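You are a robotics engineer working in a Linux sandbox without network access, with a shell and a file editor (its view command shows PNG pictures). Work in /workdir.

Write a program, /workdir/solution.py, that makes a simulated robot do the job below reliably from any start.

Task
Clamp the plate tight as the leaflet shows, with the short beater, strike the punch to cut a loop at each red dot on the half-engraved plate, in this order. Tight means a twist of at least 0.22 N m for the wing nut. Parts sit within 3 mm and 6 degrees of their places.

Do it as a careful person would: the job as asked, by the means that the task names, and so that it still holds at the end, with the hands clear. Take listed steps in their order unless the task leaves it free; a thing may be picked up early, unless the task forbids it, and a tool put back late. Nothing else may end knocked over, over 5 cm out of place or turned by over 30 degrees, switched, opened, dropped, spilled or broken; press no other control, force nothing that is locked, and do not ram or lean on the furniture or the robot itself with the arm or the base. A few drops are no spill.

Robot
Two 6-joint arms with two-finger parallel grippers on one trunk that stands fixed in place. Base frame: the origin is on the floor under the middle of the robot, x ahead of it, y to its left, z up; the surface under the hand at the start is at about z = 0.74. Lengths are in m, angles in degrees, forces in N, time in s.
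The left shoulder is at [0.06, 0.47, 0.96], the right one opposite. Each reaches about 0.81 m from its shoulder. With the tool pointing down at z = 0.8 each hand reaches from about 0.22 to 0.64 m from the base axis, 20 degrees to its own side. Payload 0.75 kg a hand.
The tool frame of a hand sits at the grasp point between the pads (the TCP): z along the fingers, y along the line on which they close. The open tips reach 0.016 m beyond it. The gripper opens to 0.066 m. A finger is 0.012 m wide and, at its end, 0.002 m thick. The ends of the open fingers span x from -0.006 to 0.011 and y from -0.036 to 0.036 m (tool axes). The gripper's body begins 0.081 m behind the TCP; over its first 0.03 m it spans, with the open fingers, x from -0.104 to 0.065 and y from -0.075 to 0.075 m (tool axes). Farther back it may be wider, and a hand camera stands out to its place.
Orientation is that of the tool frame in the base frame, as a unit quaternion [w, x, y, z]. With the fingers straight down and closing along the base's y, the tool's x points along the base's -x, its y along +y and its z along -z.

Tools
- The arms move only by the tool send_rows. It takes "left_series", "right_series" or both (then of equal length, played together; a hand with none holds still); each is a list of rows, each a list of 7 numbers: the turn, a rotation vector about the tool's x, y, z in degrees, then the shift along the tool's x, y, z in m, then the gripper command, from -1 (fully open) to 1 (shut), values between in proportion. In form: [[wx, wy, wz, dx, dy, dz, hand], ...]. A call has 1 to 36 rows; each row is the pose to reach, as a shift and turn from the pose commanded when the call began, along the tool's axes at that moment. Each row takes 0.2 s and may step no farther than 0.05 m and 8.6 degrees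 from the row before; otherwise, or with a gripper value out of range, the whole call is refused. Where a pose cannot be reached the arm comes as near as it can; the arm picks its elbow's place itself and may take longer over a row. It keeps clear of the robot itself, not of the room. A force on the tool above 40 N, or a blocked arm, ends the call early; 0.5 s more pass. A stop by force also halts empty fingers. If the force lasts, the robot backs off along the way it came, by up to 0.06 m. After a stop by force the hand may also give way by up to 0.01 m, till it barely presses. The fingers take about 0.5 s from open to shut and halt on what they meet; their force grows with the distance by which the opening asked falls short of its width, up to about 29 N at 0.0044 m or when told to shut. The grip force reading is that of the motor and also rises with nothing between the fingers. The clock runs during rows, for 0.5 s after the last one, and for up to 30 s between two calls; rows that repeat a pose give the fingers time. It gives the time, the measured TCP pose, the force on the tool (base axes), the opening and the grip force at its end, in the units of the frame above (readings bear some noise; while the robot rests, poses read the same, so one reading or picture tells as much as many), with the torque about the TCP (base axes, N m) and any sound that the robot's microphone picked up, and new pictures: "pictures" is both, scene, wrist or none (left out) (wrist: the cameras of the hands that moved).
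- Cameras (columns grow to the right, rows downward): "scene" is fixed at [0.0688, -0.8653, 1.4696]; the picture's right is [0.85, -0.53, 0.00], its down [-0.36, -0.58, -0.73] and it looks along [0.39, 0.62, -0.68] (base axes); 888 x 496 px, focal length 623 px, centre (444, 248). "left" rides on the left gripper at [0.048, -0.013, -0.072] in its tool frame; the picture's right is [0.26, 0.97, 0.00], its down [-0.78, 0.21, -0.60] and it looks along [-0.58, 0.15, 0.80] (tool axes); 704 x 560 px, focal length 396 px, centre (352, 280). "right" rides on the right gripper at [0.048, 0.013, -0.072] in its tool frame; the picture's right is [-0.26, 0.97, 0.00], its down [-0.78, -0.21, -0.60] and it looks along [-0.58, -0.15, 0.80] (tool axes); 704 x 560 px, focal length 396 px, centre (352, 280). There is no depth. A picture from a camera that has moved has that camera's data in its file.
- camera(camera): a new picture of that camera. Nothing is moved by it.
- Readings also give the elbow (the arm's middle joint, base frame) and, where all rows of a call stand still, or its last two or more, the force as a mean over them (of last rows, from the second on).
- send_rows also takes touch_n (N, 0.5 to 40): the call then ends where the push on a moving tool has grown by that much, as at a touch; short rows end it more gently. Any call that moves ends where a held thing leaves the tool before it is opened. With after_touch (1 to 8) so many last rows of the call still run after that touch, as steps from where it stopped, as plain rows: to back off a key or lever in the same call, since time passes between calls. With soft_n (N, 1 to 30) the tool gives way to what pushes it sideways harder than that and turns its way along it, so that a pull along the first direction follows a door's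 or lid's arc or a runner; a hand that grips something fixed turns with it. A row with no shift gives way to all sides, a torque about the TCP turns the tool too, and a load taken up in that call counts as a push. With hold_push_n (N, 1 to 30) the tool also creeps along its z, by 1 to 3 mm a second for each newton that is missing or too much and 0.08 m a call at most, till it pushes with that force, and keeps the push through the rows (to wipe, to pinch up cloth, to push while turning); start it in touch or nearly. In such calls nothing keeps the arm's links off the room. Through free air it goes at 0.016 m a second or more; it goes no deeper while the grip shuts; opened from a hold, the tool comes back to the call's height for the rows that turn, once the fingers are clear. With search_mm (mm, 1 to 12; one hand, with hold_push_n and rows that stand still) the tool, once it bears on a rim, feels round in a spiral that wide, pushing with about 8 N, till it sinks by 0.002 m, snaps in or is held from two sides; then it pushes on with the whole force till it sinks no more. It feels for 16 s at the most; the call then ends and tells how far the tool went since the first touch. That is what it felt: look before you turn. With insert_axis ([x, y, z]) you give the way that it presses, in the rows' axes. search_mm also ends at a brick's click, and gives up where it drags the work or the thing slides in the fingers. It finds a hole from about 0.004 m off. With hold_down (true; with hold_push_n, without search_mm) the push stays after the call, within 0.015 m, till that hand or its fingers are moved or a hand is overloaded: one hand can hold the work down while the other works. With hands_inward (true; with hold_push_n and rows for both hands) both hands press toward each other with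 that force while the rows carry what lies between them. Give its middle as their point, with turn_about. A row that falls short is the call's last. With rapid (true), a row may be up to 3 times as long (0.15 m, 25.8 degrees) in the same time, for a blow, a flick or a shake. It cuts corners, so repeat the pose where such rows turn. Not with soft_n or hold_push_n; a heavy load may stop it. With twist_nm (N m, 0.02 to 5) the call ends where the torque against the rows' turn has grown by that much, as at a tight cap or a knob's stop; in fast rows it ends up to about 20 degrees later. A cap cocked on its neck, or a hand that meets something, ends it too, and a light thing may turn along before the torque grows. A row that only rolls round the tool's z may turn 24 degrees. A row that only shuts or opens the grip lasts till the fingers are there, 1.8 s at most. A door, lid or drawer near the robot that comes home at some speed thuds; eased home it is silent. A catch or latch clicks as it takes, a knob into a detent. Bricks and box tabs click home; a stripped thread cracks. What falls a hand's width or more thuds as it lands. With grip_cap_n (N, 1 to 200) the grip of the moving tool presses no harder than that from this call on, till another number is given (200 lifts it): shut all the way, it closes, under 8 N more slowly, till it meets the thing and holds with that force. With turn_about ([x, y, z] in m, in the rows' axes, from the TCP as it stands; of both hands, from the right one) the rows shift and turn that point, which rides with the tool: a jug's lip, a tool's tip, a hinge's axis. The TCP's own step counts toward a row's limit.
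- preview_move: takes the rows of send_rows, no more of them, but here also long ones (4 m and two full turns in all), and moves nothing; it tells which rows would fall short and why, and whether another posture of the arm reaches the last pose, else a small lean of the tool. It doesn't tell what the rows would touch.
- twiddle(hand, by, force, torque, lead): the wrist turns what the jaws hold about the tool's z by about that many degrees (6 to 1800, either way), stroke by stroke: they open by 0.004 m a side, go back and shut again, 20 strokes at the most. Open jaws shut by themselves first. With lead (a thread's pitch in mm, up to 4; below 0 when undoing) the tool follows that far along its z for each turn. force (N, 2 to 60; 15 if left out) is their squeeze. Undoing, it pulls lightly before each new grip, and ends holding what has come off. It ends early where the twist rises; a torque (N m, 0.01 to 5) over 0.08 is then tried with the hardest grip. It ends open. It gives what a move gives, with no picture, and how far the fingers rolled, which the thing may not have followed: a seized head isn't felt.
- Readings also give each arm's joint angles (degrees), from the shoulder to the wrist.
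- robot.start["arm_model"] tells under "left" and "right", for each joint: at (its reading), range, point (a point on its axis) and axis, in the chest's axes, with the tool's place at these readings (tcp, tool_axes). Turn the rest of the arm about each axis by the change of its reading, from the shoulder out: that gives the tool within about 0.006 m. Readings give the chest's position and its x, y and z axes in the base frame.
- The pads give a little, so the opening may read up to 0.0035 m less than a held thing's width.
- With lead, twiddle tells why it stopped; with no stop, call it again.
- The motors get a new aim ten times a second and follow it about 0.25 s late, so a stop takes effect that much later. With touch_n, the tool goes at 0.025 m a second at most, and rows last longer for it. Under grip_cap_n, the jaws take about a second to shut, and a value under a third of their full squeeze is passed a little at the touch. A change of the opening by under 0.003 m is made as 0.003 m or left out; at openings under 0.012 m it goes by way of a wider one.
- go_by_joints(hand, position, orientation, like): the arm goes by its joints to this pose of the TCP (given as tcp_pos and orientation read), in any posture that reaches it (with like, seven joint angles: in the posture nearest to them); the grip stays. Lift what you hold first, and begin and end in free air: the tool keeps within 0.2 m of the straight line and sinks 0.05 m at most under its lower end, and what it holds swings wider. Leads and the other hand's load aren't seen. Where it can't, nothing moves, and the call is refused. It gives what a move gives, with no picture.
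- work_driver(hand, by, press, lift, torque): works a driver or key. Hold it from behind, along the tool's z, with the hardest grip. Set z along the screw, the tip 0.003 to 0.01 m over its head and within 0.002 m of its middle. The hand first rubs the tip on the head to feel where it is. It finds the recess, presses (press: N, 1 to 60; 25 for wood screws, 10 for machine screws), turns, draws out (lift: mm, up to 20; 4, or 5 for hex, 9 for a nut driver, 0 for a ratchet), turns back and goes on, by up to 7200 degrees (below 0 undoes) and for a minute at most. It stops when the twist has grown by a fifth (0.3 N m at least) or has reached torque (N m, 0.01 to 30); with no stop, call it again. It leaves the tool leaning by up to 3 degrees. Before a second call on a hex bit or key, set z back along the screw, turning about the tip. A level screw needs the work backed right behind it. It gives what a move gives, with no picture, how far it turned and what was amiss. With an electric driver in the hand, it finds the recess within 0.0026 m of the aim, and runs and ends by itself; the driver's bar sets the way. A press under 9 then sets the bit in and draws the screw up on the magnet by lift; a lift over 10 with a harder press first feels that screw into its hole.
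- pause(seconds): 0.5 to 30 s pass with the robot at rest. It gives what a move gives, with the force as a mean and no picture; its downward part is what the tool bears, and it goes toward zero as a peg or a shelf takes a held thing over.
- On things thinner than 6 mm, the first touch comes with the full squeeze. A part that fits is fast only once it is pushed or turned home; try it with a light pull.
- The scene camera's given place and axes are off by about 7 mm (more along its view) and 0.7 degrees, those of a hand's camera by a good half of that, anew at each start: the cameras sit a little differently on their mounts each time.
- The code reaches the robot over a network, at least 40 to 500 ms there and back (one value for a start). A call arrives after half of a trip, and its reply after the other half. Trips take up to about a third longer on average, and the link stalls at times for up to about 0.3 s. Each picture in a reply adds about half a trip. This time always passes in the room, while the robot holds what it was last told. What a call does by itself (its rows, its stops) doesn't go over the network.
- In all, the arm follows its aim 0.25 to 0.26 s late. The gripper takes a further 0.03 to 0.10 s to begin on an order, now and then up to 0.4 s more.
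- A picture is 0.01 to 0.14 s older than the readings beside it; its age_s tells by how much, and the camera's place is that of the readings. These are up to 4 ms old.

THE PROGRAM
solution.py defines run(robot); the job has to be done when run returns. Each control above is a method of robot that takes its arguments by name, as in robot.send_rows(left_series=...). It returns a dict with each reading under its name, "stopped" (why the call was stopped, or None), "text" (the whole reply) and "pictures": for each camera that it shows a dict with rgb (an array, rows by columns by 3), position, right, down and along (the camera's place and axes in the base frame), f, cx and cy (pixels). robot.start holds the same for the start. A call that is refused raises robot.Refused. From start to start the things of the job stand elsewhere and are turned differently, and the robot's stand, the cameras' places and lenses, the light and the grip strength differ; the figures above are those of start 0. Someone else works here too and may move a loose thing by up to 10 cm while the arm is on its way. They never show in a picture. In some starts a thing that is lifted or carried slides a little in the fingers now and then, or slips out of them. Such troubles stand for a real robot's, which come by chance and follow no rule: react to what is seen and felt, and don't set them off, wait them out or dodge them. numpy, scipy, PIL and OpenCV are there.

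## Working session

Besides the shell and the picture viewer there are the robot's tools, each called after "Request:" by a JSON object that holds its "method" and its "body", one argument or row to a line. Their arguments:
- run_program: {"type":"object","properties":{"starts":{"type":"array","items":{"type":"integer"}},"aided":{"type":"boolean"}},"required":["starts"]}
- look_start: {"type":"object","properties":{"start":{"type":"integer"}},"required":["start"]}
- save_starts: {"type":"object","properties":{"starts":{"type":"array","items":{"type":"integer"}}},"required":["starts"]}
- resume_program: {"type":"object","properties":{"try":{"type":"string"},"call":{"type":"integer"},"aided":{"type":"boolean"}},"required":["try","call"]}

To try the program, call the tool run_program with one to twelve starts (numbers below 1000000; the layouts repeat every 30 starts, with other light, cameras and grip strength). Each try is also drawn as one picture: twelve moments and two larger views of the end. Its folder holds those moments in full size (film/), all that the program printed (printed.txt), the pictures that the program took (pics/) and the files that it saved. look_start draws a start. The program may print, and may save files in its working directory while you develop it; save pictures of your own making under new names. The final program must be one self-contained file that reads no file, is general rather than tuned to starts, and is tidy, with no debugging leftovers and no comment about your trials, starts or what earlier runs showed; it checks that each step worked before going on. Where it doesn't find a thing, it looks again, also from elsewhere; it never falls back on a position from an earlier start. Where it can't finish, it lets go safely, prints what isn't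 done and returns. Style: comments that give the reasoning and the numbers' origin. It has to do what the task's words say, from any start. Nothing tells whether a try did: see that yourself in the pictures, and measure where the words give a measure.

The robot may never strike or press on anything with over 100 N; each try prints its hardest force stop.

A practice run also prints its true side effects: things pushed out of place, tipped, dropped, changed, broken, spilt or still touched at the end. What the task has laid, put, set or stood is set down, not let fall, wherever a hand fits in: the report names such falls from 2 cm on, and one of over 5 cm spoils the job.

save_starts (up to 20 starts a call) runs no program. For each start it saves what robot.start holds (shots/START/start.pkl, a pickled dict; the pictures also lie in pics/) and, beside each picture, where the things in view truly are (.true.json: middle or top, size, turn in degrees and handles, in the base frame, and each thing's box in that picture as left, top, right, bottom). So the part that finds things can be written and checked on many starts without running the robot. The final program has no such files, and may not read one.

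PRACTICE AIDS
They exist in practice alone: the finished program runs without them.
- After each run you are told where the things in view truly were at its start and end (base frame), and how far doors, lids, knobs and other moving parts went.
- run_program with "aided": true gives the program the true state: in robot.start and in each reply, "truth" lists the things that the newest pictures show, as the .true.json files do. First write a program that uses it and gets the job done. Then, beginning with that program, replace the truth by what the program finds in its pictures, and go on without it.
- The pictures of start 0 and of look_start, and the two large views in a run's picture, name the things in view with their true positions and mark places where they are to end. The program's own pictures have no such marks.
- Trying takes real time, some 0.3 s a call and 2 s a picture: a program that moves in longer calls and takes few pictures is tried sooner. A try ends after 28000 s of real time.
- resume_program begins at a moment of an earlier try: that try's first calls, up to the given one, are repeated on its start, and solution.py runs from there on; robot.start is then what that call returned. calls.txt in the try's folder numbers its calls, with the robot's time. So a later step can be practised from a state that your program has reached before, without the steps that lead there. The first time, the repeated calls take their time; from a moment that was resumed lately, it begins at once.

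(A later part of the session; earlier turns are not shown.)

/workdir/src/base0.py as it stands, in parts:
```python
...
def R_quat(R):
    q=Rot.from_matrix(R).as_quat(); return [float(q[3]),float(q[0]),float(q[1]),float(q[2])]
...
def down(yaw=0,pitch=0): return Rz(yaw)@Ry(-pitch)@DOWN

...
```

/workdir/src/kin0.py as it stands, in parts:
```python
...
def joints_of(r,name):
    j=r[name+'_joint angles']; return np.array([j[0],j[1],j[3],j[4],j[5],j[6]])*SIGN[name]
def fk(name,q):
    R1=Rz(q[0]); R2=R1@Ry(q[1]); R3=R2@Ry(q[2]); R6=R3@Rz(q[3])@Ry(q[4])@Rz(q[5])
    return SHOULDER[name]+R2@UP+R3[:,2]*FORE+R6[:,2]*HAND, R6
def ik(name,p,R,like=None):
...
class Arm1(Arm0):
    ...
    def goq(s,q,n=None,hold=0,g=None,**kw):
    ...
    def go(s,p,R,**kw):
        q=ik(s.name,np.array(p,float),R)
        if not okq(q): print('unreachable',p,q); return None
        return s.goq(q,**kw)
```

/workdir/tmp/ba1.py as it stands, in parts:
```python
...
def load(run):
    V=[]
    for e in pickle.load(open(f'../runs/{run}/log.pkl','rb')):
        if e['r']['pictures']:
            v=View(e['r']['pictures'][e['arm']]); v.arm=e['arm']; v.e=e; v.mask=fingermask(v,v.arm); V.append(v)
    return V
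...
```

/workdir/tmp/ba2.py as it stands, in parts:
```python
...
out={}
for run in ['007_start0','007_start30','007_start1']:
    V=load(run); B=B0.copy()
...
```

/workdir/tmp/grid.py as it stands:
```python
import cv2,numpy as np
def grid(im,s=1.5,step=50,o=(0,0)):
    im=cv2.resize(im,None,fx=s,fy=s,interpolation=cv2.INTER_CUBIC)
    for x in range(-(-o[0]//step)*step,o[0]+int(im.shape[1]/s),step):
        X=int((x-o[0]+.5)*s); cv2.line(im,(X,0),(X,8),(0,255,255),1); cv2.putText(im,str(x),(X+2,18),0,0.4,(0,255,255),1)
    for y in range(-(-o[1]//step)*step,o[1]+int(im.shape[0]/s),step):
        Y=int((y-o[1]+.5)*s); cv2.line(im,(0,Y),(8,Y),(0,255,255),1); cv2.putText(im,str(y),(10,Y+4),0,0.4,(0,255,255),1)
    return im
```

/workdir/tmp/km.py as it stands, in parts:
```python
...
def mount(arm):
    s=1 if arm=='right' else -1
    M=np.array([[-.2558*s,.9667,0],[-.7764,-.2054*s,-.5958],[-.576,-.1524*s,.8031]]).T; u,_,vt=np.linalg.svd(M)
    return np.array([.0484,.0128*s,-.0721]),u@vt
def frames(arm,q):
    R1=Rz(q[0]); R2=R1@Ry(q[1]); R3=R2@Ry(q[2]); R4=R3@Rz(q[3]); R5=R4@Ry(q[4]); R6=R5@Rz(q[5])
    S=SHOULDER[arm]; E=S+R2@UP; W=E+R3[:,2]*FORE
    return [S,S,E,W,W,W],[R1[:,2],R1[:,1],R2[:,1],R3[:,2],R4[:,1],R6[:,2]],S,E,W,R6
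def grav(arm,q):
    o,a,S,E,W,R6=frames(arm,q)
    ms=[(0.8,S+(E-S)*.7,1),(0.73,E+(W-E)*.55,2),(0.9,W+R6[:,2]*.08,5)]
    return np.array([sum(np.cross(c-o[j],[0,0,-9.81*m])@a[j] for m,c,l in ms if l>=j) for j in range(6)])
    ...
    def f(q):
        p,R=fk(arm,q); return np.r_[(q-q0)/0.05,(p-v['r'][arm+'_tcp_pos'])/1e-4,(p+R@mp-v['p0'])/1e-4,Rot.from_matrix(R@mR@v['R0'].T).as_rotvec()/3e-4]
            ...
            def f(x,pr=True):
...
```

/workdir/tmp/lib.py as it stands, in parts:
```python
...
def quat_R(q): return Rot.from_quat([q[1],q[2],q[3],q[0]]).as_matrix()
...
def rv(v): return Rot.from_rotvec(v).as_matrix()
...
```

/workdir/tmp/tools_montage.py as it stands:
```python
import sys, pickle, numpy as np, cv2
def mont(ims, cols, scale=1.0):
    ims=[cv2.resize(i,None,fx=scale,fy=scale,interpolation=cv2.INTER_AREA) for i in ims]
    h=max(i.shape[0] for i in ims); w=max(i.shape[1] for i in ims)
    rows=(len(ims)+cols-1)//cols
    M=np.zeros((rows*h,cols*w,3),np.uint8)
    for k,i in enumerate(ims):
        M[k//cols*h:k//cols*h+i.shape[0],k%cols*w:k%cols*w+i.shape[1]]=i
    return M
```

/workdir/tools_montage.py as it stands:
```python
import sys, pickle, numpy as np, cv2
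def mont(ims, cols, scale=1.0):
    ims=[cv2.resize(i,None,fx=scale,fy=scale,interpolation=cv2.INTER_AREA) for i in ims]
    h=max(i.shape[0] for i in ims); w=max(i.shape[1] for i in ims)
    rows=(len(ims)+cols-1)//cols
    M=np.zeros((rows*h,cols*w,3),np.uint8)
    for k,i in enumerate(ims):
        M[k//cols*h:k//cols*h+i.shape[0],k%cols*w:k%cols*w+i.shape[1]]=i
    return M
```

View /workdir/tmp/a.png

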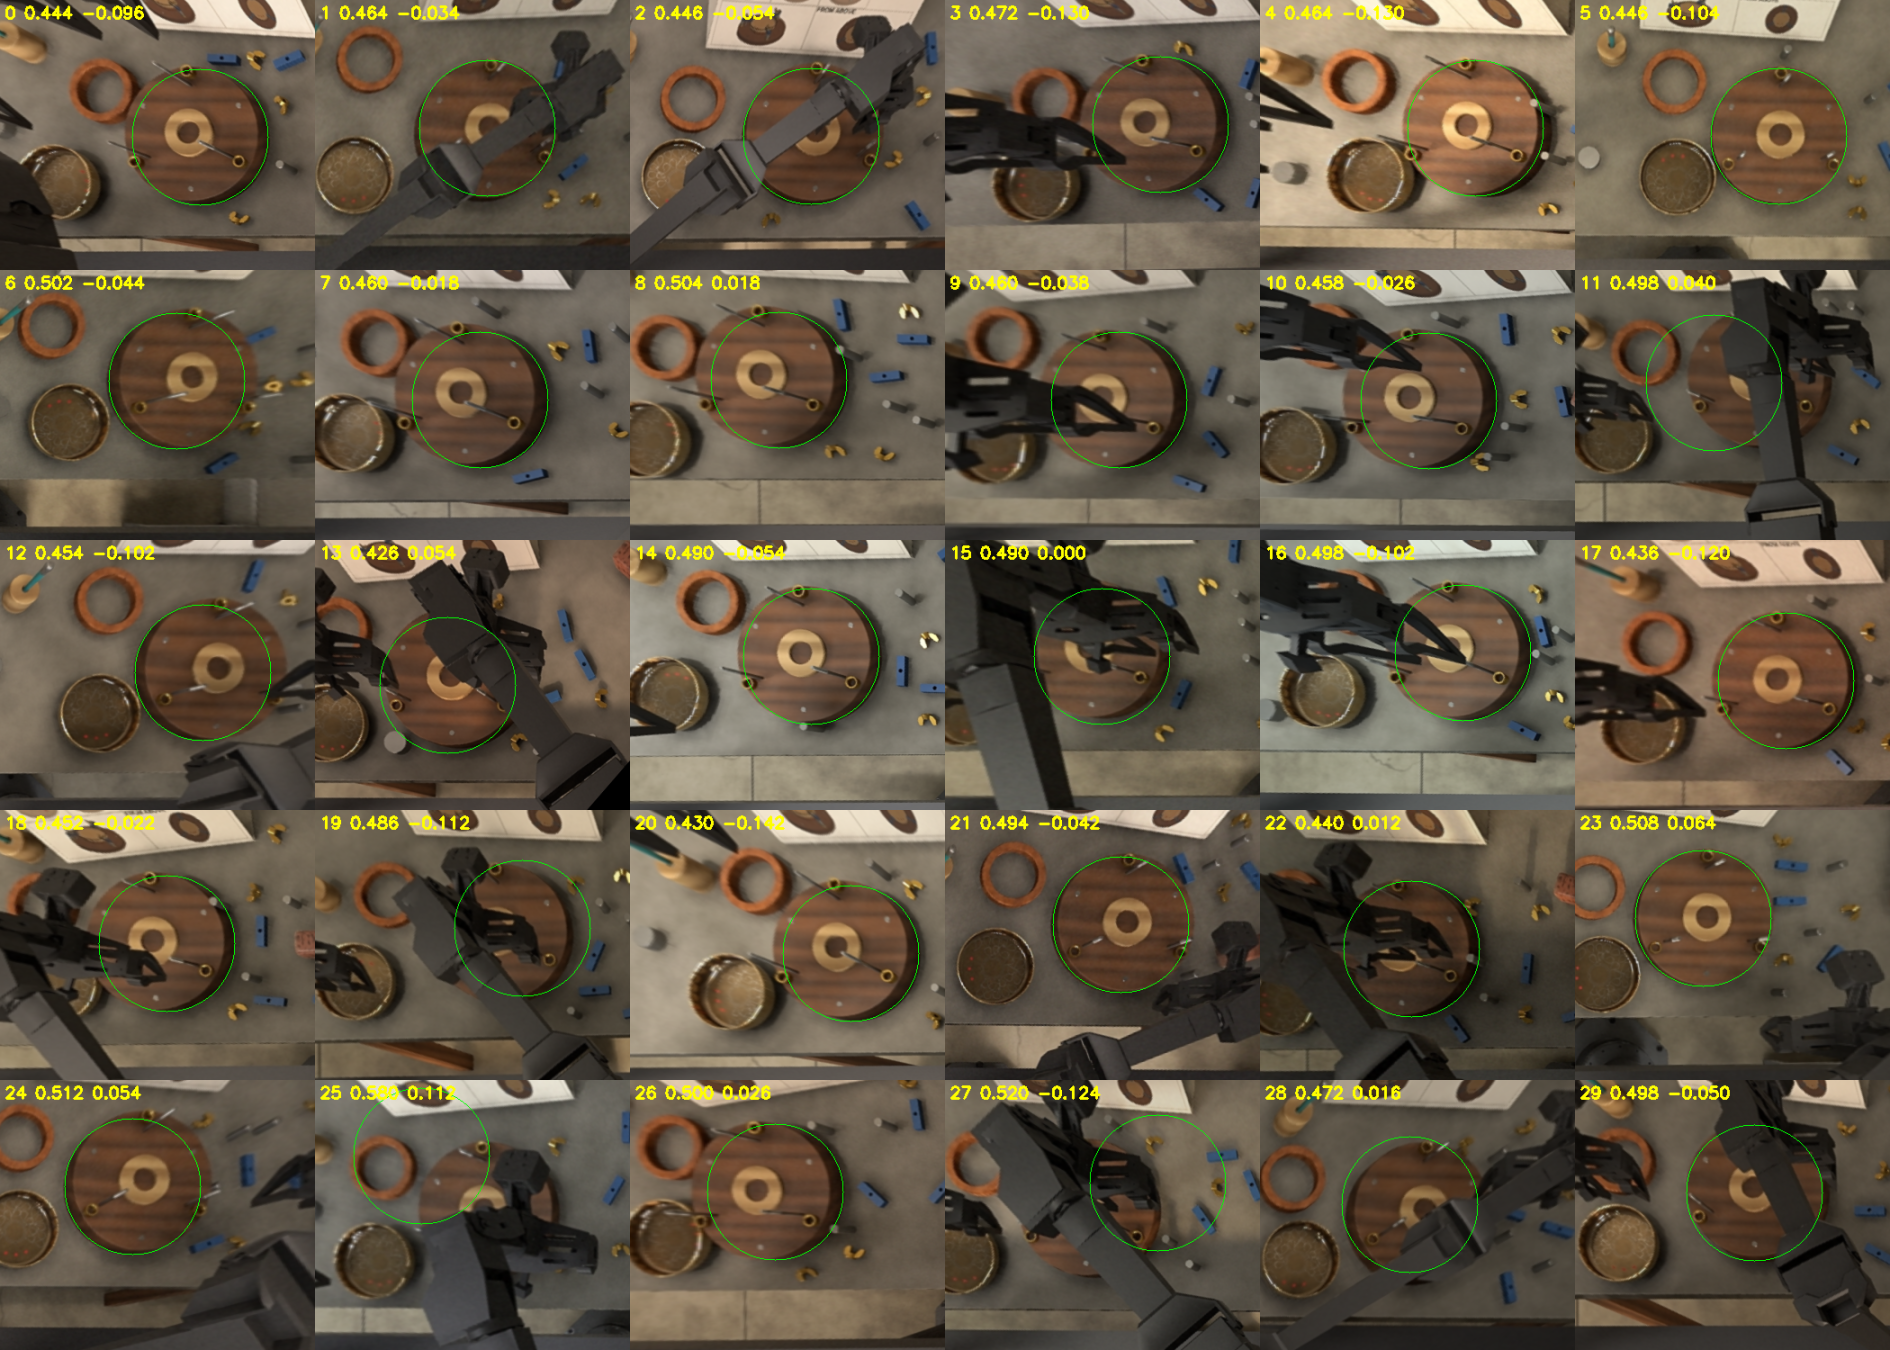

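```bash
cd /workdir
cat src/base0.py src/kin0.py > solution.py; cat >> solution.py <<'E'
CAM={'left':(np.array([0.048,-0.013,-0.072]),np.array([-0.576,0.153,0.803])),'right':(np.array([0.048,0.013,-0.072]),np.array([-0.576,-0.153,0.803]))}
def run(robot):
    log=[]
    L=Arm1(robot,'left',log); R=Arm1(robot,'right',log)
    L.go([0.36,0.3,1.1],down(-40,20))
    R.go([0.45,-0.2,1.0],down(35,0))
    L.go([0.42,0.07,1.1],down(-75,50))
    for g in (-1,1):
        for roll in range(-150,181,30):
            q=R.q.copy(); q[5]=min(roll,172)
            R.goq(q,g=g,hold=3)
            r=robot.camera(camera='left'); log.append(dict(arm='left',pic=r['pictures']['left'],r=R.last,g=g))
        q=R.q.copy(); q[5]=0; R.goq(q)
    for g in np.linspace(1,-1,11):
        R.goq(R.q,g=float(g),hold=4,pictures='wrist'); print(g,R.last['right_gripper_width'],R.last['right_grasp_force'])
    pickle.dump(log,open('log.pkl','wb'))
E
```

```text
(no output)
```

Request:
{"method": "run_program", "body": {
  "starts": [0],
  "aided": true
}}

```text
start 0: the program ran to its end; ended at 118 s after 64 calls; force stops 0; side effects: none; picture: runs/008_start0/film.png
truly, at the start (base frame, m): round anvil middle [0.483, 0.41, 0.749], turned 123.0 degrees; leather ring middle [0.564, 0.164, 0.749], turned -102.0 degrees; half-engraved plate middle [0.346, 0.258, 0.754], turned 12.0 degrees; heel post middle [0.38, -0.269, 0.76], turned 9.0 degrees; clamp strap middle [0.64, -0.111, 0.746], turned -93.0 degrees; heel post middle [0.537, -0.372, 0.76], turned -109.0 degrees; clamp strap middle [0.428, -0.374, 0.746], turned -41.0 degrees; heel post middle [0.569, -0.452, 0.76], turned 179.0 degrees; clamp strap middle [0.637, -0.264, 0.746], turned 113.0 degrees; wing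 nut middle [0.639, -0.187, 0.747], turned -19.0 degrees; wing nut middle [0.269, -0.146, 0.747], turned 73.0 degrees; wing nut middle [0.535, -0.246, 0.747], turned -152.0 degrees; short beater middle [0.464, -0.569, 0.762], turned -176.0 degrees
truly, at the end (base frame, m): leather ring middle [0.564, 0.164, 0.749], turned -102.0 degrees; half-engraved plate middle [0.346, 0.258, 0.754], turned 12.0 degrees; heel post middle [0.38, -0.269, 0.76], turned 9.0 degrees; clamp strap middle [0.64, -0.111, 0.746], turned -93.0 degrees; heel post middle [0.537, -0.372, 0.76], turned -109.0 degrees; clamp strap middle [0.428, -0.374, 0.746], turned -41.0 degrees; heel post middle [0.569, -0.452, 0.76], turned 179.0 degrees; clamp strap middle [0.637, -0.264, 0.746], turned 113.0 degrees; wing nut middle [0.639, -0.187, 0.747], turned -19.0 degrees; wing nut middle [0.269, -0.146, 0.747], turned 73.0 degrees; wing nut middle [0.535, -0.246, 0.747], turned -152.0 degrees; short beater middle [0.464, -0.569, 0.762], turned -176.0 degrees; leaflet middle [0.801, -0.128, 0.873], turned -94.0 degrees
1.0 0.0 20.9
0.8 0.006 0.1
0.6 0.0128 0.0
0.3999999999999999 0.02 0.0
0.19999999999999996 0.026 0.2
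0.0 0.0328 0.1
-0.20000000000000018 0.04 0.0
-0.40000000000000013 0.046 0.1
-0.6000000000000001 0.0528 0.1
-0.8 0.0592 0.1
-1.0 0.066 0.0
```

```bash
cd /workdir/tmp; python3 -c "
import cv2,glob,pickle
from tools_montage import *
log=pickle.load(open('../runs/008_start0/log.pkl','rb'))
ims=[e['pic']['rgb'][::-1,::-1,::-1][60:460,120:560] for e in log if 'pic' in e]
ims2=[e['r']['pictures']['right']['rgb'][:,:,::-1] for e in log if 'pic' not in e and e['r']['pictures']]
ims=[ims[k] for k in (0,2,3,4,5,6,8,9,14)]+[cv2.resize(ims2[k],(440,350)) for k in (0,3,6)]
ims=[(255*(i/255.)**.7).astype('uint8') for i in ims]
cv2.imwrite('a.png',mont(ims,4,1.05))
"
```

```text
(no output)
```

View /workdir/tmp/a.png

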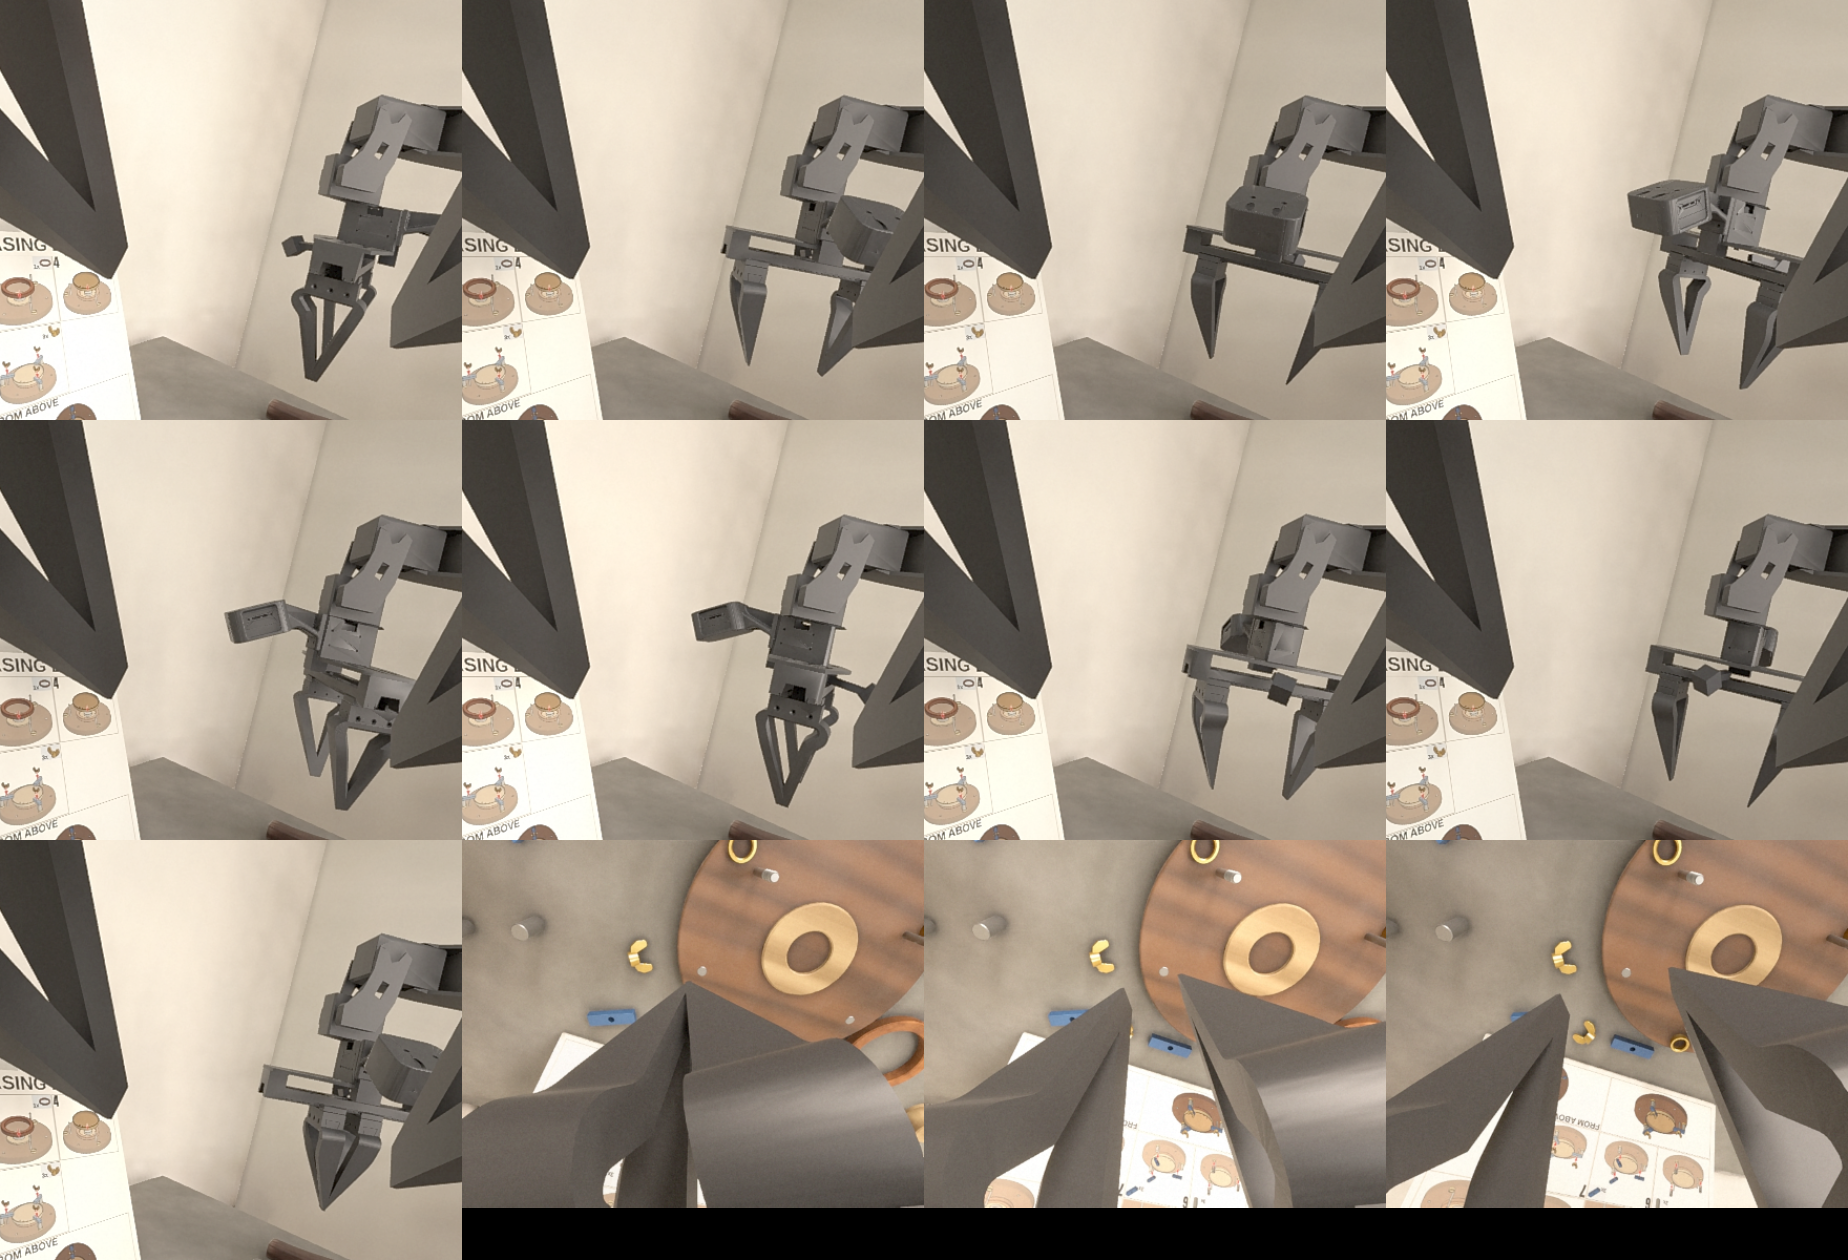

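```bash
cd /workdir/tmp; cat > carve.py <<'E'
from km import *
from grid import grid
from tools_montage import mont
log=pickle.load(open('../runs/008_start0/log.pkl','rb'))
offR=np.array([-0.26,-0.05,-0.51,1.04,2.2,0.22]); offL=np.array([0,0.18,0.13,0.1,0.1,-2.89]); camL=np.array([1.04,1.93,0.74,0.16,-0.12,-0.11])
xs=np.arange(-.14,.08,.0015); ys=np.arange(-.09,.09,.0015); zs=np.arange(-.24,.03,.0015)
P=np.stack(np.meshgrid(xs,ys,zs,indexing='ij'),-1).astype(np.float32)
ims=[]
for g in (-1,1):
    cnt=np.zeros(P.shape[:3],int)
    for e in log:
        if 'pic' not in e or e['g']!=g: continue
        r=e['r']; p,R=fk('right',ik('right',np.array(r['right_tcp_pos']),quat_R(r['right_orientation']))*0+joints_of(r,'right')+offR)
        pl,Rl=fk('left',joints_of(r,'left')+offL); mp,mR=mount('left'); cp=pl+Rl@(mp+camL[:3]/1000); cR=Rl@rv(np.radians(camL[3:]))@mR
        v=P@(R.T@cR).astype(np.float32)+((p-cp)@cR).astype(np.float32); uv=(v[...,:2]/v[...,2:]*395.8+[351.5,279.5]).round().astype(int)
        im=cv2.GaussianBlur(e['pic']['rgb'].astype(np.float32),(0,0),.7); bg=(im[...,0]>135)&(im[...,0]-im[...,2]>12)
        cnt+=bg[np.clip(uv[...,1],0,559),np.clip(uv[...,0],0,703)]
    O=cnt<=1
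    for ax,hs in ((1,xs),(0,ys)):
        im=(255-np.clip(O.sum(ax)*8+O.any(ax)*60,0,255)).astype(np.uint8).T; im=cv2.cvtColor(cv2.resize(im,None,fx=3.75,fy=3.75,interpolation=cv2.INTER_NEAREST),cv2.COLOR_GRAY2BGR)
        for t in np.arange(-240,100,20):
            X=int((t/1000-hs[0]+.00075)*2500); Y=int((t/1000-zs[0]+.00075)*2500)
            cv2.line(im,(X,0),(X,999),(0,160,255),1); cv2.line(im,(0,Y),(999,Y),(0,160,255),1); cv2.putText(im,str(t),(X+1,im.shape[0]-4),0,.4,(255,0,0)); cv2.putText(im,str(t),(0,Y-2),0,.4,(255,0,0))
        ims.append(im)
    np.save(f'occ{g}.npy',O)
cv2.imwrite('a.png',np.hstack(ims))
E
python3 carve.py
```

```text
(no output)
```

View /workdir/tmp/a.png

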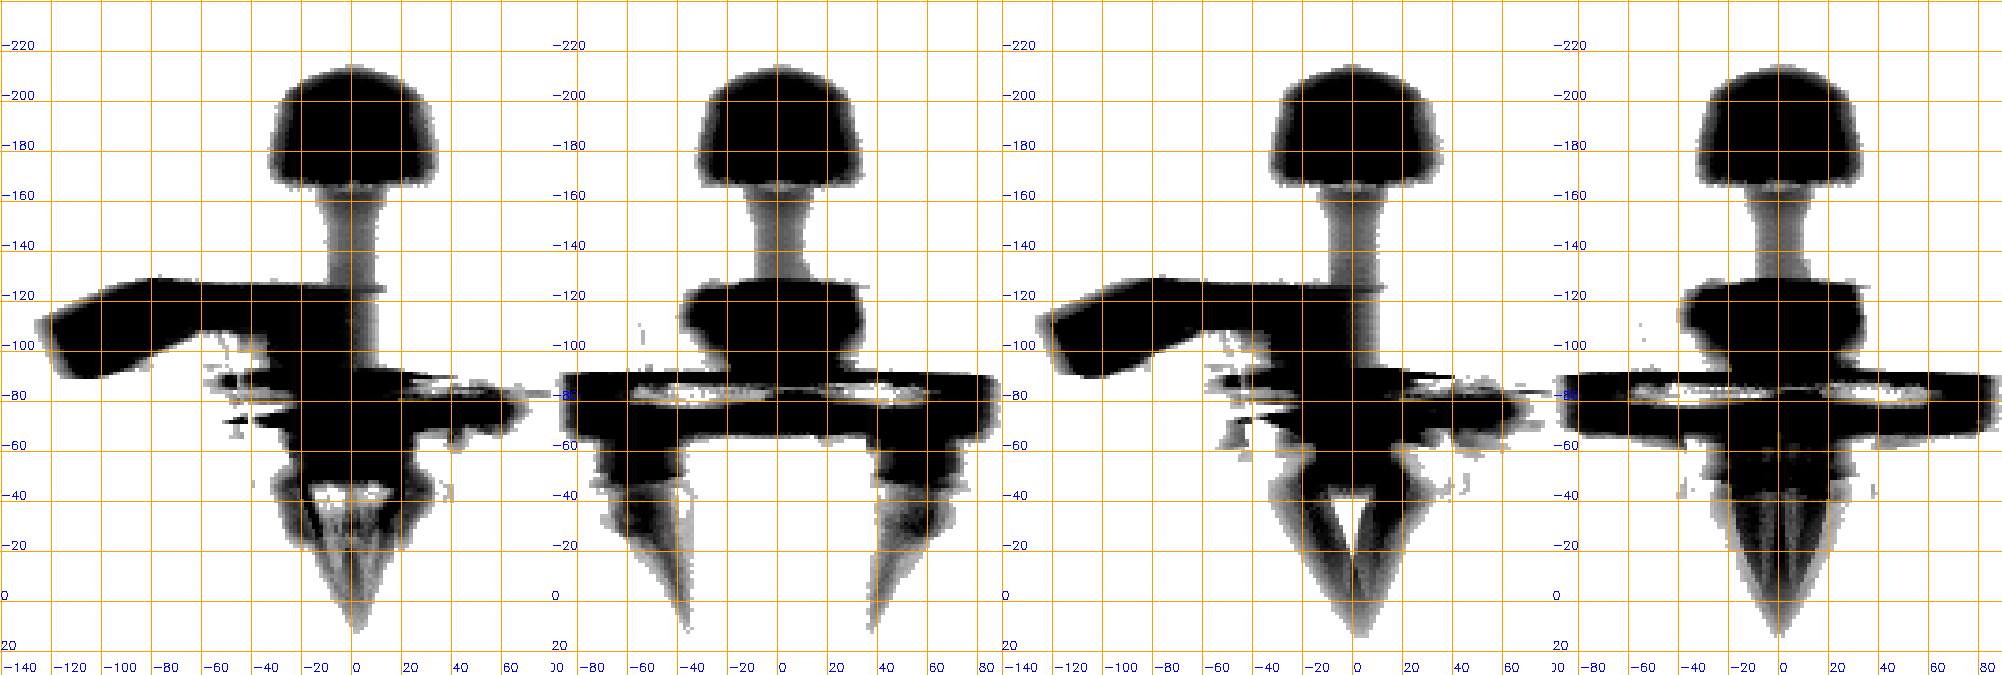

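```bash
cd /workdir
cd tmp; cat > fr2.py <<'E'
from km import *
import matplotlib; matplotlib.use('Agg'); import matplotlib.pyplot as plt
fig,ax=plt.subplots(2,6,figsize=(20,9))
for run,col in (('007_start0','b'),('007_start30','c'),('007_start1','r')):
    log=pickle.load(open(f'../runs/{run}/log.pkl','rb'))
    for a,arm in enumerate(('right','left')):
        L=[e for e in log if e['arm']==arm]
        for e0,e in zip(L,L[1:]):
            q=joints_of(e['r'],arm); dq=e['q']-e0['q']; g=grav(arm,q)
            for j in range(6):
                if abs(dq[j])>3: ax[a,j].plot(g[j] if j not in(0,5) else abs(dq[j])/e['n'],q[j]-e['q'][j],col+('^' if dq[j]>0 else 'v'),mfc=col if dq[j]>0 else 'none')
for a in ax.flat: a.grid()
plt.tight_layout(); plt.savefig('a.png',dpi=90)
E
python3 fr2.py
```

```text
Traceback (most recent call last):
  File "/workdir/tmp/fr2.py", line 2, in <module>
    import matplotlib; matplotlib.use('Agg'); import matplotlib.pyplot as plt
    ^^^^^^^^^^^^^^^^^
ModuleNotFoundError: No module named 'matplotlib'
```

View /workdir/tmp/a.png

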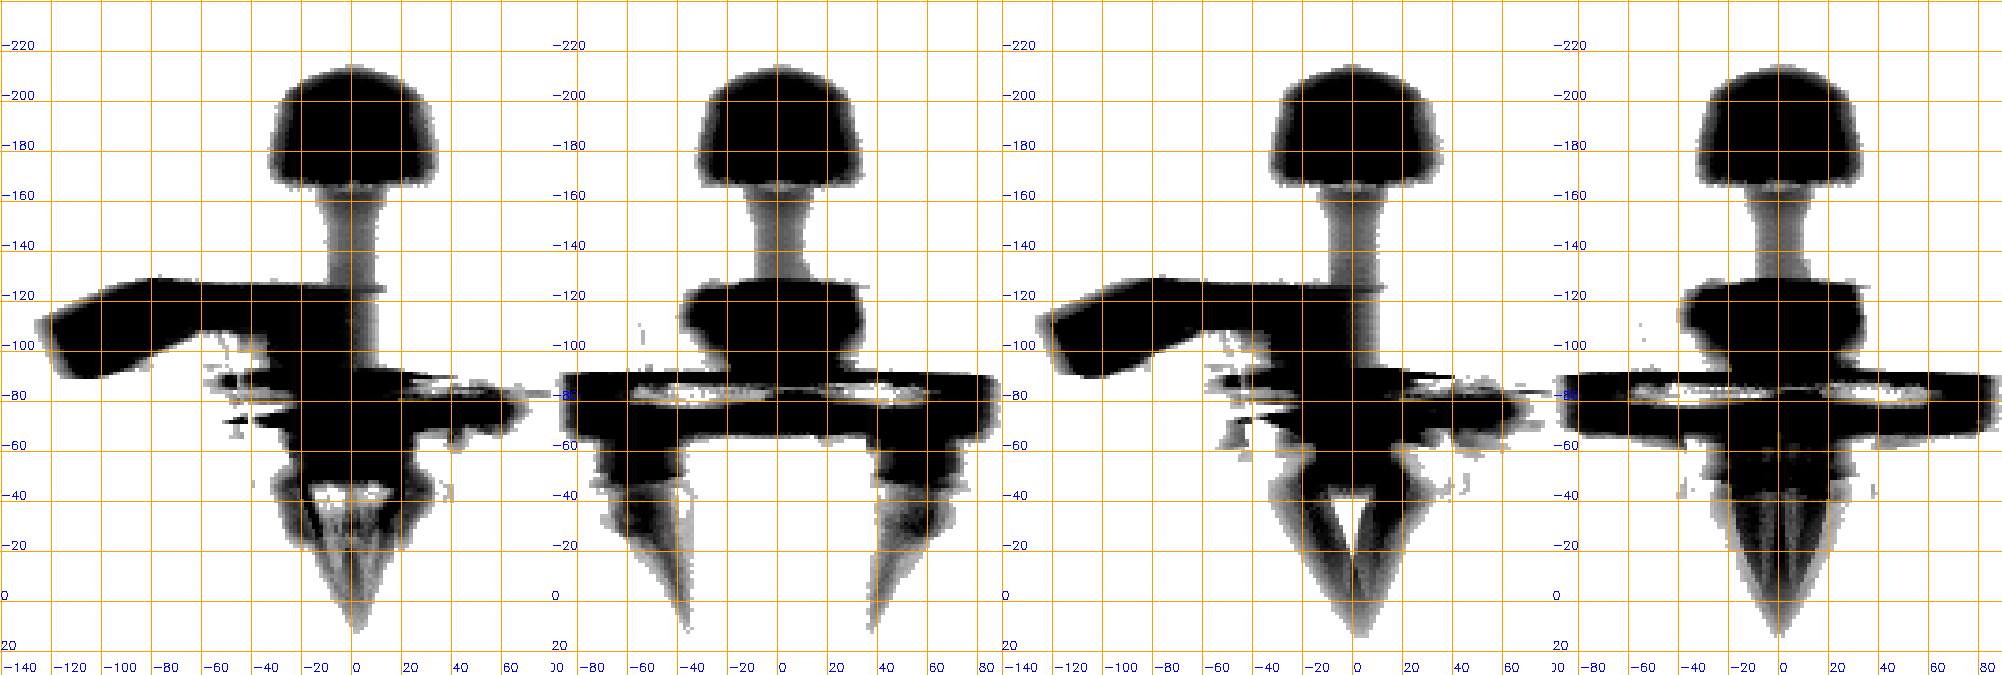

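```bash
cd /workdir/tmp; cat > fr2.py <<'E'
from km import *
for run in ('007_start0','007_start30','007_start1'):
    log=pickle.load(open(f'../runs/{run}/log.pkl','rb'))
    for a,arm in enumerate(('right','left')):
        L=[e for e in log if e['arm']==arm]; rows=[]
        for e0,e in zip(L,L[1:]):
            q=joints_of(e['r'],arm); rows.append((e['q']-e0['q'],q-e['q'],grav(arm,q)))
        dq,er,g=map(np.array,zip(*rows)); s=run+' '+arm[0]
        for j in range(6):
            s+=f' |q{j+1}'
            for sg in (1,-1):
                m=dq[:,j]*sg>3; s+=' %5.2f(%.2f)'%(er[m,j].mean(),er[m,j].std())
        print(s)
        if run=='007_start1':
          for j in (1,2):
            for sg in (1,-1):
                m=dq[:,j]*sg>3; o=np.argsort(g[m,j]); print('   ',j+1,sg,np.c_[g[m,j],er[m,j],abs(dq[m,j]).round()][o].round(2).tolist())
# motor stiffness from force readings
log=pickle.load(open('../runs/006_start0/log.pkl','rb'))[1:70]
T=[];E=[]
for e in log:
    r=e['r']; q=joints_of(r,'right'); o,a,*_=frames('right',q); p=np.array(r['right_tcp_pos']); F=np.array(r['right_ft_force']); M=np.array(r['right_ft_torque'])
    T.append([a[j]@(np.cross(p-o[j],F)+M) for j in range(6)]); E.append(q-e['q'])
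T=np.array(T);E=np.array(E)
for j in range(6):
    k=np.polyfit(E[:,j],T[:,j],1); print(j+1,'Nm/deg',k,'res',np.std(T[:,j]-np.polyval(k,E[:,j])).round(2))
E
python3 fr2.py
```

```text
007_start0 r |q1 -0.10(0.08)  0.26(0.12) |q2 -0.14(0.30)  1.73(0.39) |q3 -0.43(0.21)  0.28(0.50) |q4 -0.73(0.20) -0.51(0.28) |q5  0.06(0.26)  0.31(0.23) |q6 -0.06(0.29)  0.43(0.27)
007_start0 l |q1 -0.04(0.22)  0.16(0.13) |q2 -1.07(0.33)  1.02(0.22) |q3 -0.08(0.35)  1.11(0.61) |q4 -0.21(0.41) -0.20(0.34) |q5 -0.52(0.37)  0.13(0.22) |q6  0.00(0.40)  0.30(0.32)
007_start30 r |q1 -0.14(0.08)  0.17(0.15) |q2 -0.11(0.50)  1.62(0.32) |q3 -0.43(0.21)  0.03(0.92) |q4 -0.49(0.15) -0.33(0.20) |q5  0.08(0.60)  0.30(0.19) |q6 -0.12(0.28)  0.21(0.24)
007_start30 l |q1  0.01(0.23)  0.14(0.10) |q2 -1.17(0.22)  1.07(0.30) |q3 -0.11(0.37)  1.32(0.36) |q4 -0.25(0.43) -0.17(0.36) |q5 -0.57(0.28)  0.11(0.24) |q6  0.00(0.49)  0.25(0.40)
007_start1 r |q1 -0.10(0.14)  0.25(0.06) |q2 -0.19(0.24)  1.67(0.29) |q3 -0.42(0.20)  0.33(0.26) |q4 -0.78(0.14) -0.57(0.18) |q5 -0.16(0.24)  0.33(0.26) |q6 -0.12(0.16)  0.42(0.25)
    2 1 [[6.59, -0.45, 15.0], [7.37, -0.61, 9.0], [7.49, -0.24, 8.0], [7.88, -0.05, 5.0], [7.95, -0.13, 28.0], [8.33, -0.14, 7.0], [8.35, -0.36, 27.0], [8.39, -0.18, 15.0], [8.63, -0.15, 9.0], [8.63, -0.04, 13.0], [9.16, -0.09, 10.0], [9.75, -0.41, 56.0], [9.79, 0.42, 22.0]]
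    2 -1 [[3.54, 1.02, 71.0], [5.07, 1.54, 54.0], [5.21, 1.7, 14.0], [5.24, 1.35, 28.0], [5.44, 1.7, 24.0], [7.0, 1.85, 24.0], [7.06, 1.65, 8.0], [7.72, 1.95, 7.0], [7.72, 1.91, 10.0], [7.94, 2.04, 7.0]]
    3 1 [[3.4, -0.54, 33.0], [3.41, -0.57, 95.0], [3.46, -0.16, 19.0], [3.53, -0.31, 16.0], [3.55, -0.41, 42.0], [3.58, -0.53, 30.0], [3.59, -0.16, 22.0], [3.59, -0.66, 38.0], [3.67, -0.79, 16.0], [3.72, -0.24, 91.0], [3.73, -0.21, 9.0]]
    3 -1 [[3.53, 0.49, 7.0], [3.61, 0.61, 47.0], [3.61, 0.57, 17.0], [3.65, 0.24, 6.0], [3.65, 0.43, 93.0], [3.71, -0.28, 30.0], [3.78, -0.0, 41.0], [3.81, -0.0, 14.0], [3.81, 0.54, 19.0], [3.84, 0.26, 33.0], [3.84, 0.46, 13.0], [3.85, 0.5, 60.0], [3.96, 0.49, 23.0]]
007_start1 l |q1 -0.05(0.20)  0.18(0.11) |q2 -1.10(0.33)  1.39(0.25) |q3 -0.23(0.15)  1.14(0.65) |q4 -0.19(0.37) -0.15(0.38) |q5 -0.42(0.34)  0.12(0.12) |q6 -0.05(0.37)  0.27(0.39)
    2 1 [[8.06, -0.97, 5.0], [8.64, -1.2, 12.0], [8.68, -0.71, 7.0], [8.81, -0.92, 51.0], [9.14, -0.92, 17.0], [9.21, -1.1, 28.0], [9.24, -1.75, 28.0], [9.4, -0.75, 32.0], [9.83, -1.55, 39.0]]
    2 -1 [[3.54, 1.02, 23.0], [6.15, 0.96, 19.0], [6.93, 1.18, 10.0], [7.05, 1.37, 21.0], [7.15, 1.45, 27.0], [7.53, 1.3, 8.0], [7.81, 0.88, 5.0], [7.96, 1.67, 8.0], [7.99, 1.4, 23.0], [8.01, 1.43, 18.0], [8.05, 1.56, 20.0], [8.07, 1.69, 3.0], [8.33, 1.42, 6.0], [8.43, 1.54, 7.0], [8.58, 1.65, 4.0], [9.01, 1.67, 17.0]]
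    3 1 [[3.24, -0.22, 3.0], [3.53, -0.36, 50.0], [3.58, -0.26, 72.0], [3.62, -0.4, 6.0], [3.71, -0.21, 26.0], [3.72, -0.14, 24.0], [3.72, -0.46, 37.0], [3.73, -0.09, 8.0], [3.76, -0.16, 14.0], [3.76, 0.0, 14.0], [3.77, -0.01, 16.0], [3.78, -0.44, 5.0], [3.78, -0.14, 8.0], [3.81, -0.39, 6.0], [3.84, -0.37, 5.0], [3.84, -0.26, 47.0], [3.91, -0.04, 27.0]]
    3 -1 [[3.61, 2.25, 55.0], [3.65, 1.29, 68.0], [3.72, 0.52, 18.0], [3.77, 0.31, 45.0], [3.77, 1.52, 15.0], [3.79, 2.09, 77.0], [3.81, 0.95, 33.0], [3.9, 0.76, 13.0], [3.94, 0.63, 45.0]]
1 Nm/deg [ 0.4  -0.09] res 0.23
2 Nm/deg [ 0.82 -0.33] res 0.74
3 Nm/deg [3.66 0.5 ] res 0.98
4 Nm/deg [0.19 0.05] res 0.1
5 Nm/deg [ 0.82 -0.27] res 0.82
6 Nm/deg [ 0.06 -0.01] res 0.03
```

```bash
cd /workdir; cat src/base0.py src/kin0.py > solution.py; cat >> solution.py <<'E'
def short(r,n): return [l for l in r['text'].split('\n') if not l.startswith(('chest','left' if n=='right' else 'right'))]
def sync(A,p,R):
    r=A.robot.go_by_joints(hand=A.name,position=[float(x) for x in p],orientation=R_quat(R)); A.last=r
    A.p,A.R=np.array(p,float),R; A.q=ik(A.name,A.p,R); print('sync',r['time_s'],(joints_of(r,A.name)-A.q).round(2)); return r
def run(robot):
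    np.set_printoptions(linewidth=200,suppress=True,precision=2)
    log=[]
    L=Arm1(robot,'left',log); R=Arm1(robot,'right',log)
    print(robot.preview_move(right_series=[[0,0,0,0,0,0.01,-1],[0,0,0,-0.6,0,0,-1]])['text'])
    sync(L,[0.36,0.35,1.0],down(-20)); print(short(sync(R,[0.39,-0.36,1.0],down(10)),'right'))
    rng=np.random.default_rng(0)
    for A,sg in ((R,1),(L,-1)):
        for p,T in (([0.35,-0.45*sg,0.9],down(0)),([0.45,-0.25*sg,0.88],down(30*sg)),([0.48,-0.08*sg,0.9],down(45*sg,20)),([0.55,-0.02*sg,0.9],down(45*sg,45))):
            if A is L and p[1]>0.4: p[2]=0.95
            A.go(p,T); A.log[-1]['big']=1
            for d in (1,1,-1,-1,1,-1):
                A.goq(A.q+d*np.array([1.5,3,-3,2,2,2])*(1 if d else 0),n=3); A.log[-1]['d']=d
        A.go([0.36,-0.4*sg,1.0],down(0))
    R.go([0.30,-0.36,0.80],down(0),g=1)
    R.go([0.30,-0.36,0.775],down(0),n=4)
    for k in range(16):
        r=R.go([0.30,-0.36,0.772-0.003*k],down(0),hold=2); print(round(R.p[2],3),r['right_tcp_pos'],r['right_ft_force'],(joints_of(r,'right')-R.q).round(2),r['stopped'])
    R.go([0.30,-0.36,0.79],down(0))
    r=R.go([0.30,-0.36,0.73],down(0),n=12,touch_n=3); print(short(r,'right'))
    r=robot.send_rows(right_series=[[0,0,0,0,0,-0.03,1]]*3); print(short(r,'right'))
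    r=sync(R,r['right_tcp_pos'],down(0)); print(short(r,'right'))
    pickle.dump(log,open('log.pkl','wb'))
E
```

```text
(no output)
```

Request:
{"method": "run_program", "body": {
  "starts": [0],
  "aided": true
}}

```text
start 0: the program ran to its end; ended at 123 s after 83 calls; force stops 2, the hardest at 46 N; side effects: none; picture: runs/009_start0/film.png
truly, at the start (base frame, m): round anvil middle [0.483, 0.41, 0.749], turned 123.0 degrees; leather ring middle [0.564, 0.164, 0.749], turned -102.0 degrees; half-engraved plate middle [0.346, 0.258, 0.754], turned 12.0 degrees; heel post middle [0.38, -0.269, 0.76], turned 9.0 degrees; clamp strap middle [0.64, -0.111, 0.746], turned -93.0 degrees; heel post middle [0.537, -0.372, 0.76], turned -109.0 degrees; clamp strap middle [0.428, -0.374, 0.746], turned -41.0 degrees; heel post middle [0.569, -0.452, 0.76], turned 179.0 degrees; clamp strap middle [0.637, -0.264, 0.746], turned 113.0 degrees; wing nut middle [0.639, -0.187, 0.747], turned -19.0 degrees; wing nut middle [0.269, -0.146, 0.747], turned 73.0 degrees; wing nut middle [0.535, -0.246, 0.747], turned -152.0 degrees; short beater middle [0.464, -0.569, 0.762], turned -176.0 degrees
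truly, at the end (base frame, m): round anvil middle [0.483, 0.41, 0.749], turned 123.0 degrees; leather ring middle [0.564, 0.164, 0.749], turned -102.0 degrees; half-engraved plate middle [0.346, 0.258, 0.754], turned 12.0 degrees; heel post middle [0.38, -0.269, 0.76], turned 9.0 degrees; clamp strap middle [0.64, -0.111, 0.746], turned -93.0 degrees; heel post middle [0.537, -0.372, 0.76], turned -109.0 degrees; clamp strap middle [0.428, -0.374, 0.746], turned -41.0 degrees; heel post middle [0.569, -0.452, 0.76], turned 179.0 degrees; clamp strap middle [0.637, -0.264, 0.746], turned 113.0 degrees; wing nut middle [0.639, -0.187, 0.747], turned -19.0 degrees; wing nut middle [0.269, -0.146, 0.747], turned 73.0 degrees; wing nut middle [0.535, -0.246, 0.747], turned -152.0 degrees; short beater middle [0.464, -0.569, 0.762], turned -176.0 degrees; teal punch middle [0.669, 0.343, 0.806], turned -96.0 degrees; punch stand middle [0.67, 0.346, 0.761], turned -96.0 degrees
pped in row 3 (right hand): the force on the tool passed its limit at 40 N (the readings are from after the stop); the commanded pose is now the measured one
0.739 [0.2997, -0.361, 0.7564] [-2.4, -0.7, 9.4] [ 0.08 -3.88  0.3  -0.6   3.67  0.68] stopped in row 3 (right hand): the force on the tool passed its limit at 40 N (the readings are from after the stop); the commanded pose is now the measured one
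0.736 [0.2997, -0.361, 0.7564] [-3.2, -1.1, 14.0] [ 0.08 -4.55  0.36 -0.7   4.29  0.78] None
0.733 [0.2999, -0.361, 0.7562] [-7.9, -3.9, 27.5] [ 0.08 -5.12  0.42 -0.8   4.7   0.88] None
0.73 [0.3, -0.3612, 0.7561] [-10.7, -2.7, 37.2] [ 0.08 -5.8   0.49 -0.9   5.21  0.88] None
0.727 [0.2997, -0.3609, 0.7564] [-6.3, -0.8, 10.7] [ 0.08 -6.57  0.56 -0.8   6.01  0.88] None
STOP stopped in row 4 (right hand): the force on the tool changed by as much as was asked; the commanded pose now lies on the row's line, as far along as the tool got
['time_s: 120.7', 'right_tcp_pos: [0.2995, -0.3608, 0.8072]', 'right_orientation: [-0.003, 0.001, 1.0, -0.004]', 'right_ft_force: [1.6, 0.0, -3.5]', 'right_ft_torque: [0.09, -0.17, -0.03]', 'right_gripper_width: 0.0', 'right_grasp_force: 0.1', 'right_joint angles: [24.8, 6.3, 0.0, 138.4, -0.6, 35.9, 25.3]', 'right_elbow: [0.144, -0.431, 1.2522]', "right joints allow a turn about the tool's z of: [150.0, -200.0]", 'stops so far: 2, the hardest at 46 N', "stopped in row 4 (right hand): the force on the tool changed by as much as was asked; the commanded pose now lies on the row's line, as far along as the tool got"]
['time_s: 122.0', 'right_tcp_pos: [0.2963, -0.3621, 0.8342]', 'right_orientation: [-0.009, 0.001, 1.0, -0.008]', 'right_ft_force: [0.2, 0.4, -6.0]', 'right_mean force: [-0.12, -0.13, -5.32]', 'right_ft_torque: [0.06, -0.18, 0.03]', 'right_gripper_width: 0.0', 'right_grasp_force: 0.0', 'right_joint angles: [24.8, 1.2, 0.0, 137.4, -0.5, 42.8, 25.3]', 'right_elbow: [0.12, -0.4421, 1.259]', "right joints allow a turn about the tool's z of: [150.0, -200.0]", 'stops so far: 2, the hardest at 46 N']
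sync 123.0 [ 0.16  0.78 -0.07  0.    0.09  0.16]
['time_s: 123.0', 'right_tcp_pos: [0.2951, -0.3623, 0.8313]', 'right_orientation: [-0.005, 0.0, 1.0, -0.002]', 'right_ft_force: [3.2, 2.1, 0.5]', 'right_ft_torque: [-0.08, 0.15, -0.01]', 'right_gripper_width: 0.0', 'right_grasp_force: 0.2', 'right_joint angles: [24.7, 1.2, 0.0, 138.2, 0.0, 41.4, 24.7]', 'right_elbow: [0.1201, -0.4431, 1.2591]', 'stops so far: 2, the hardest at 46 N']
```

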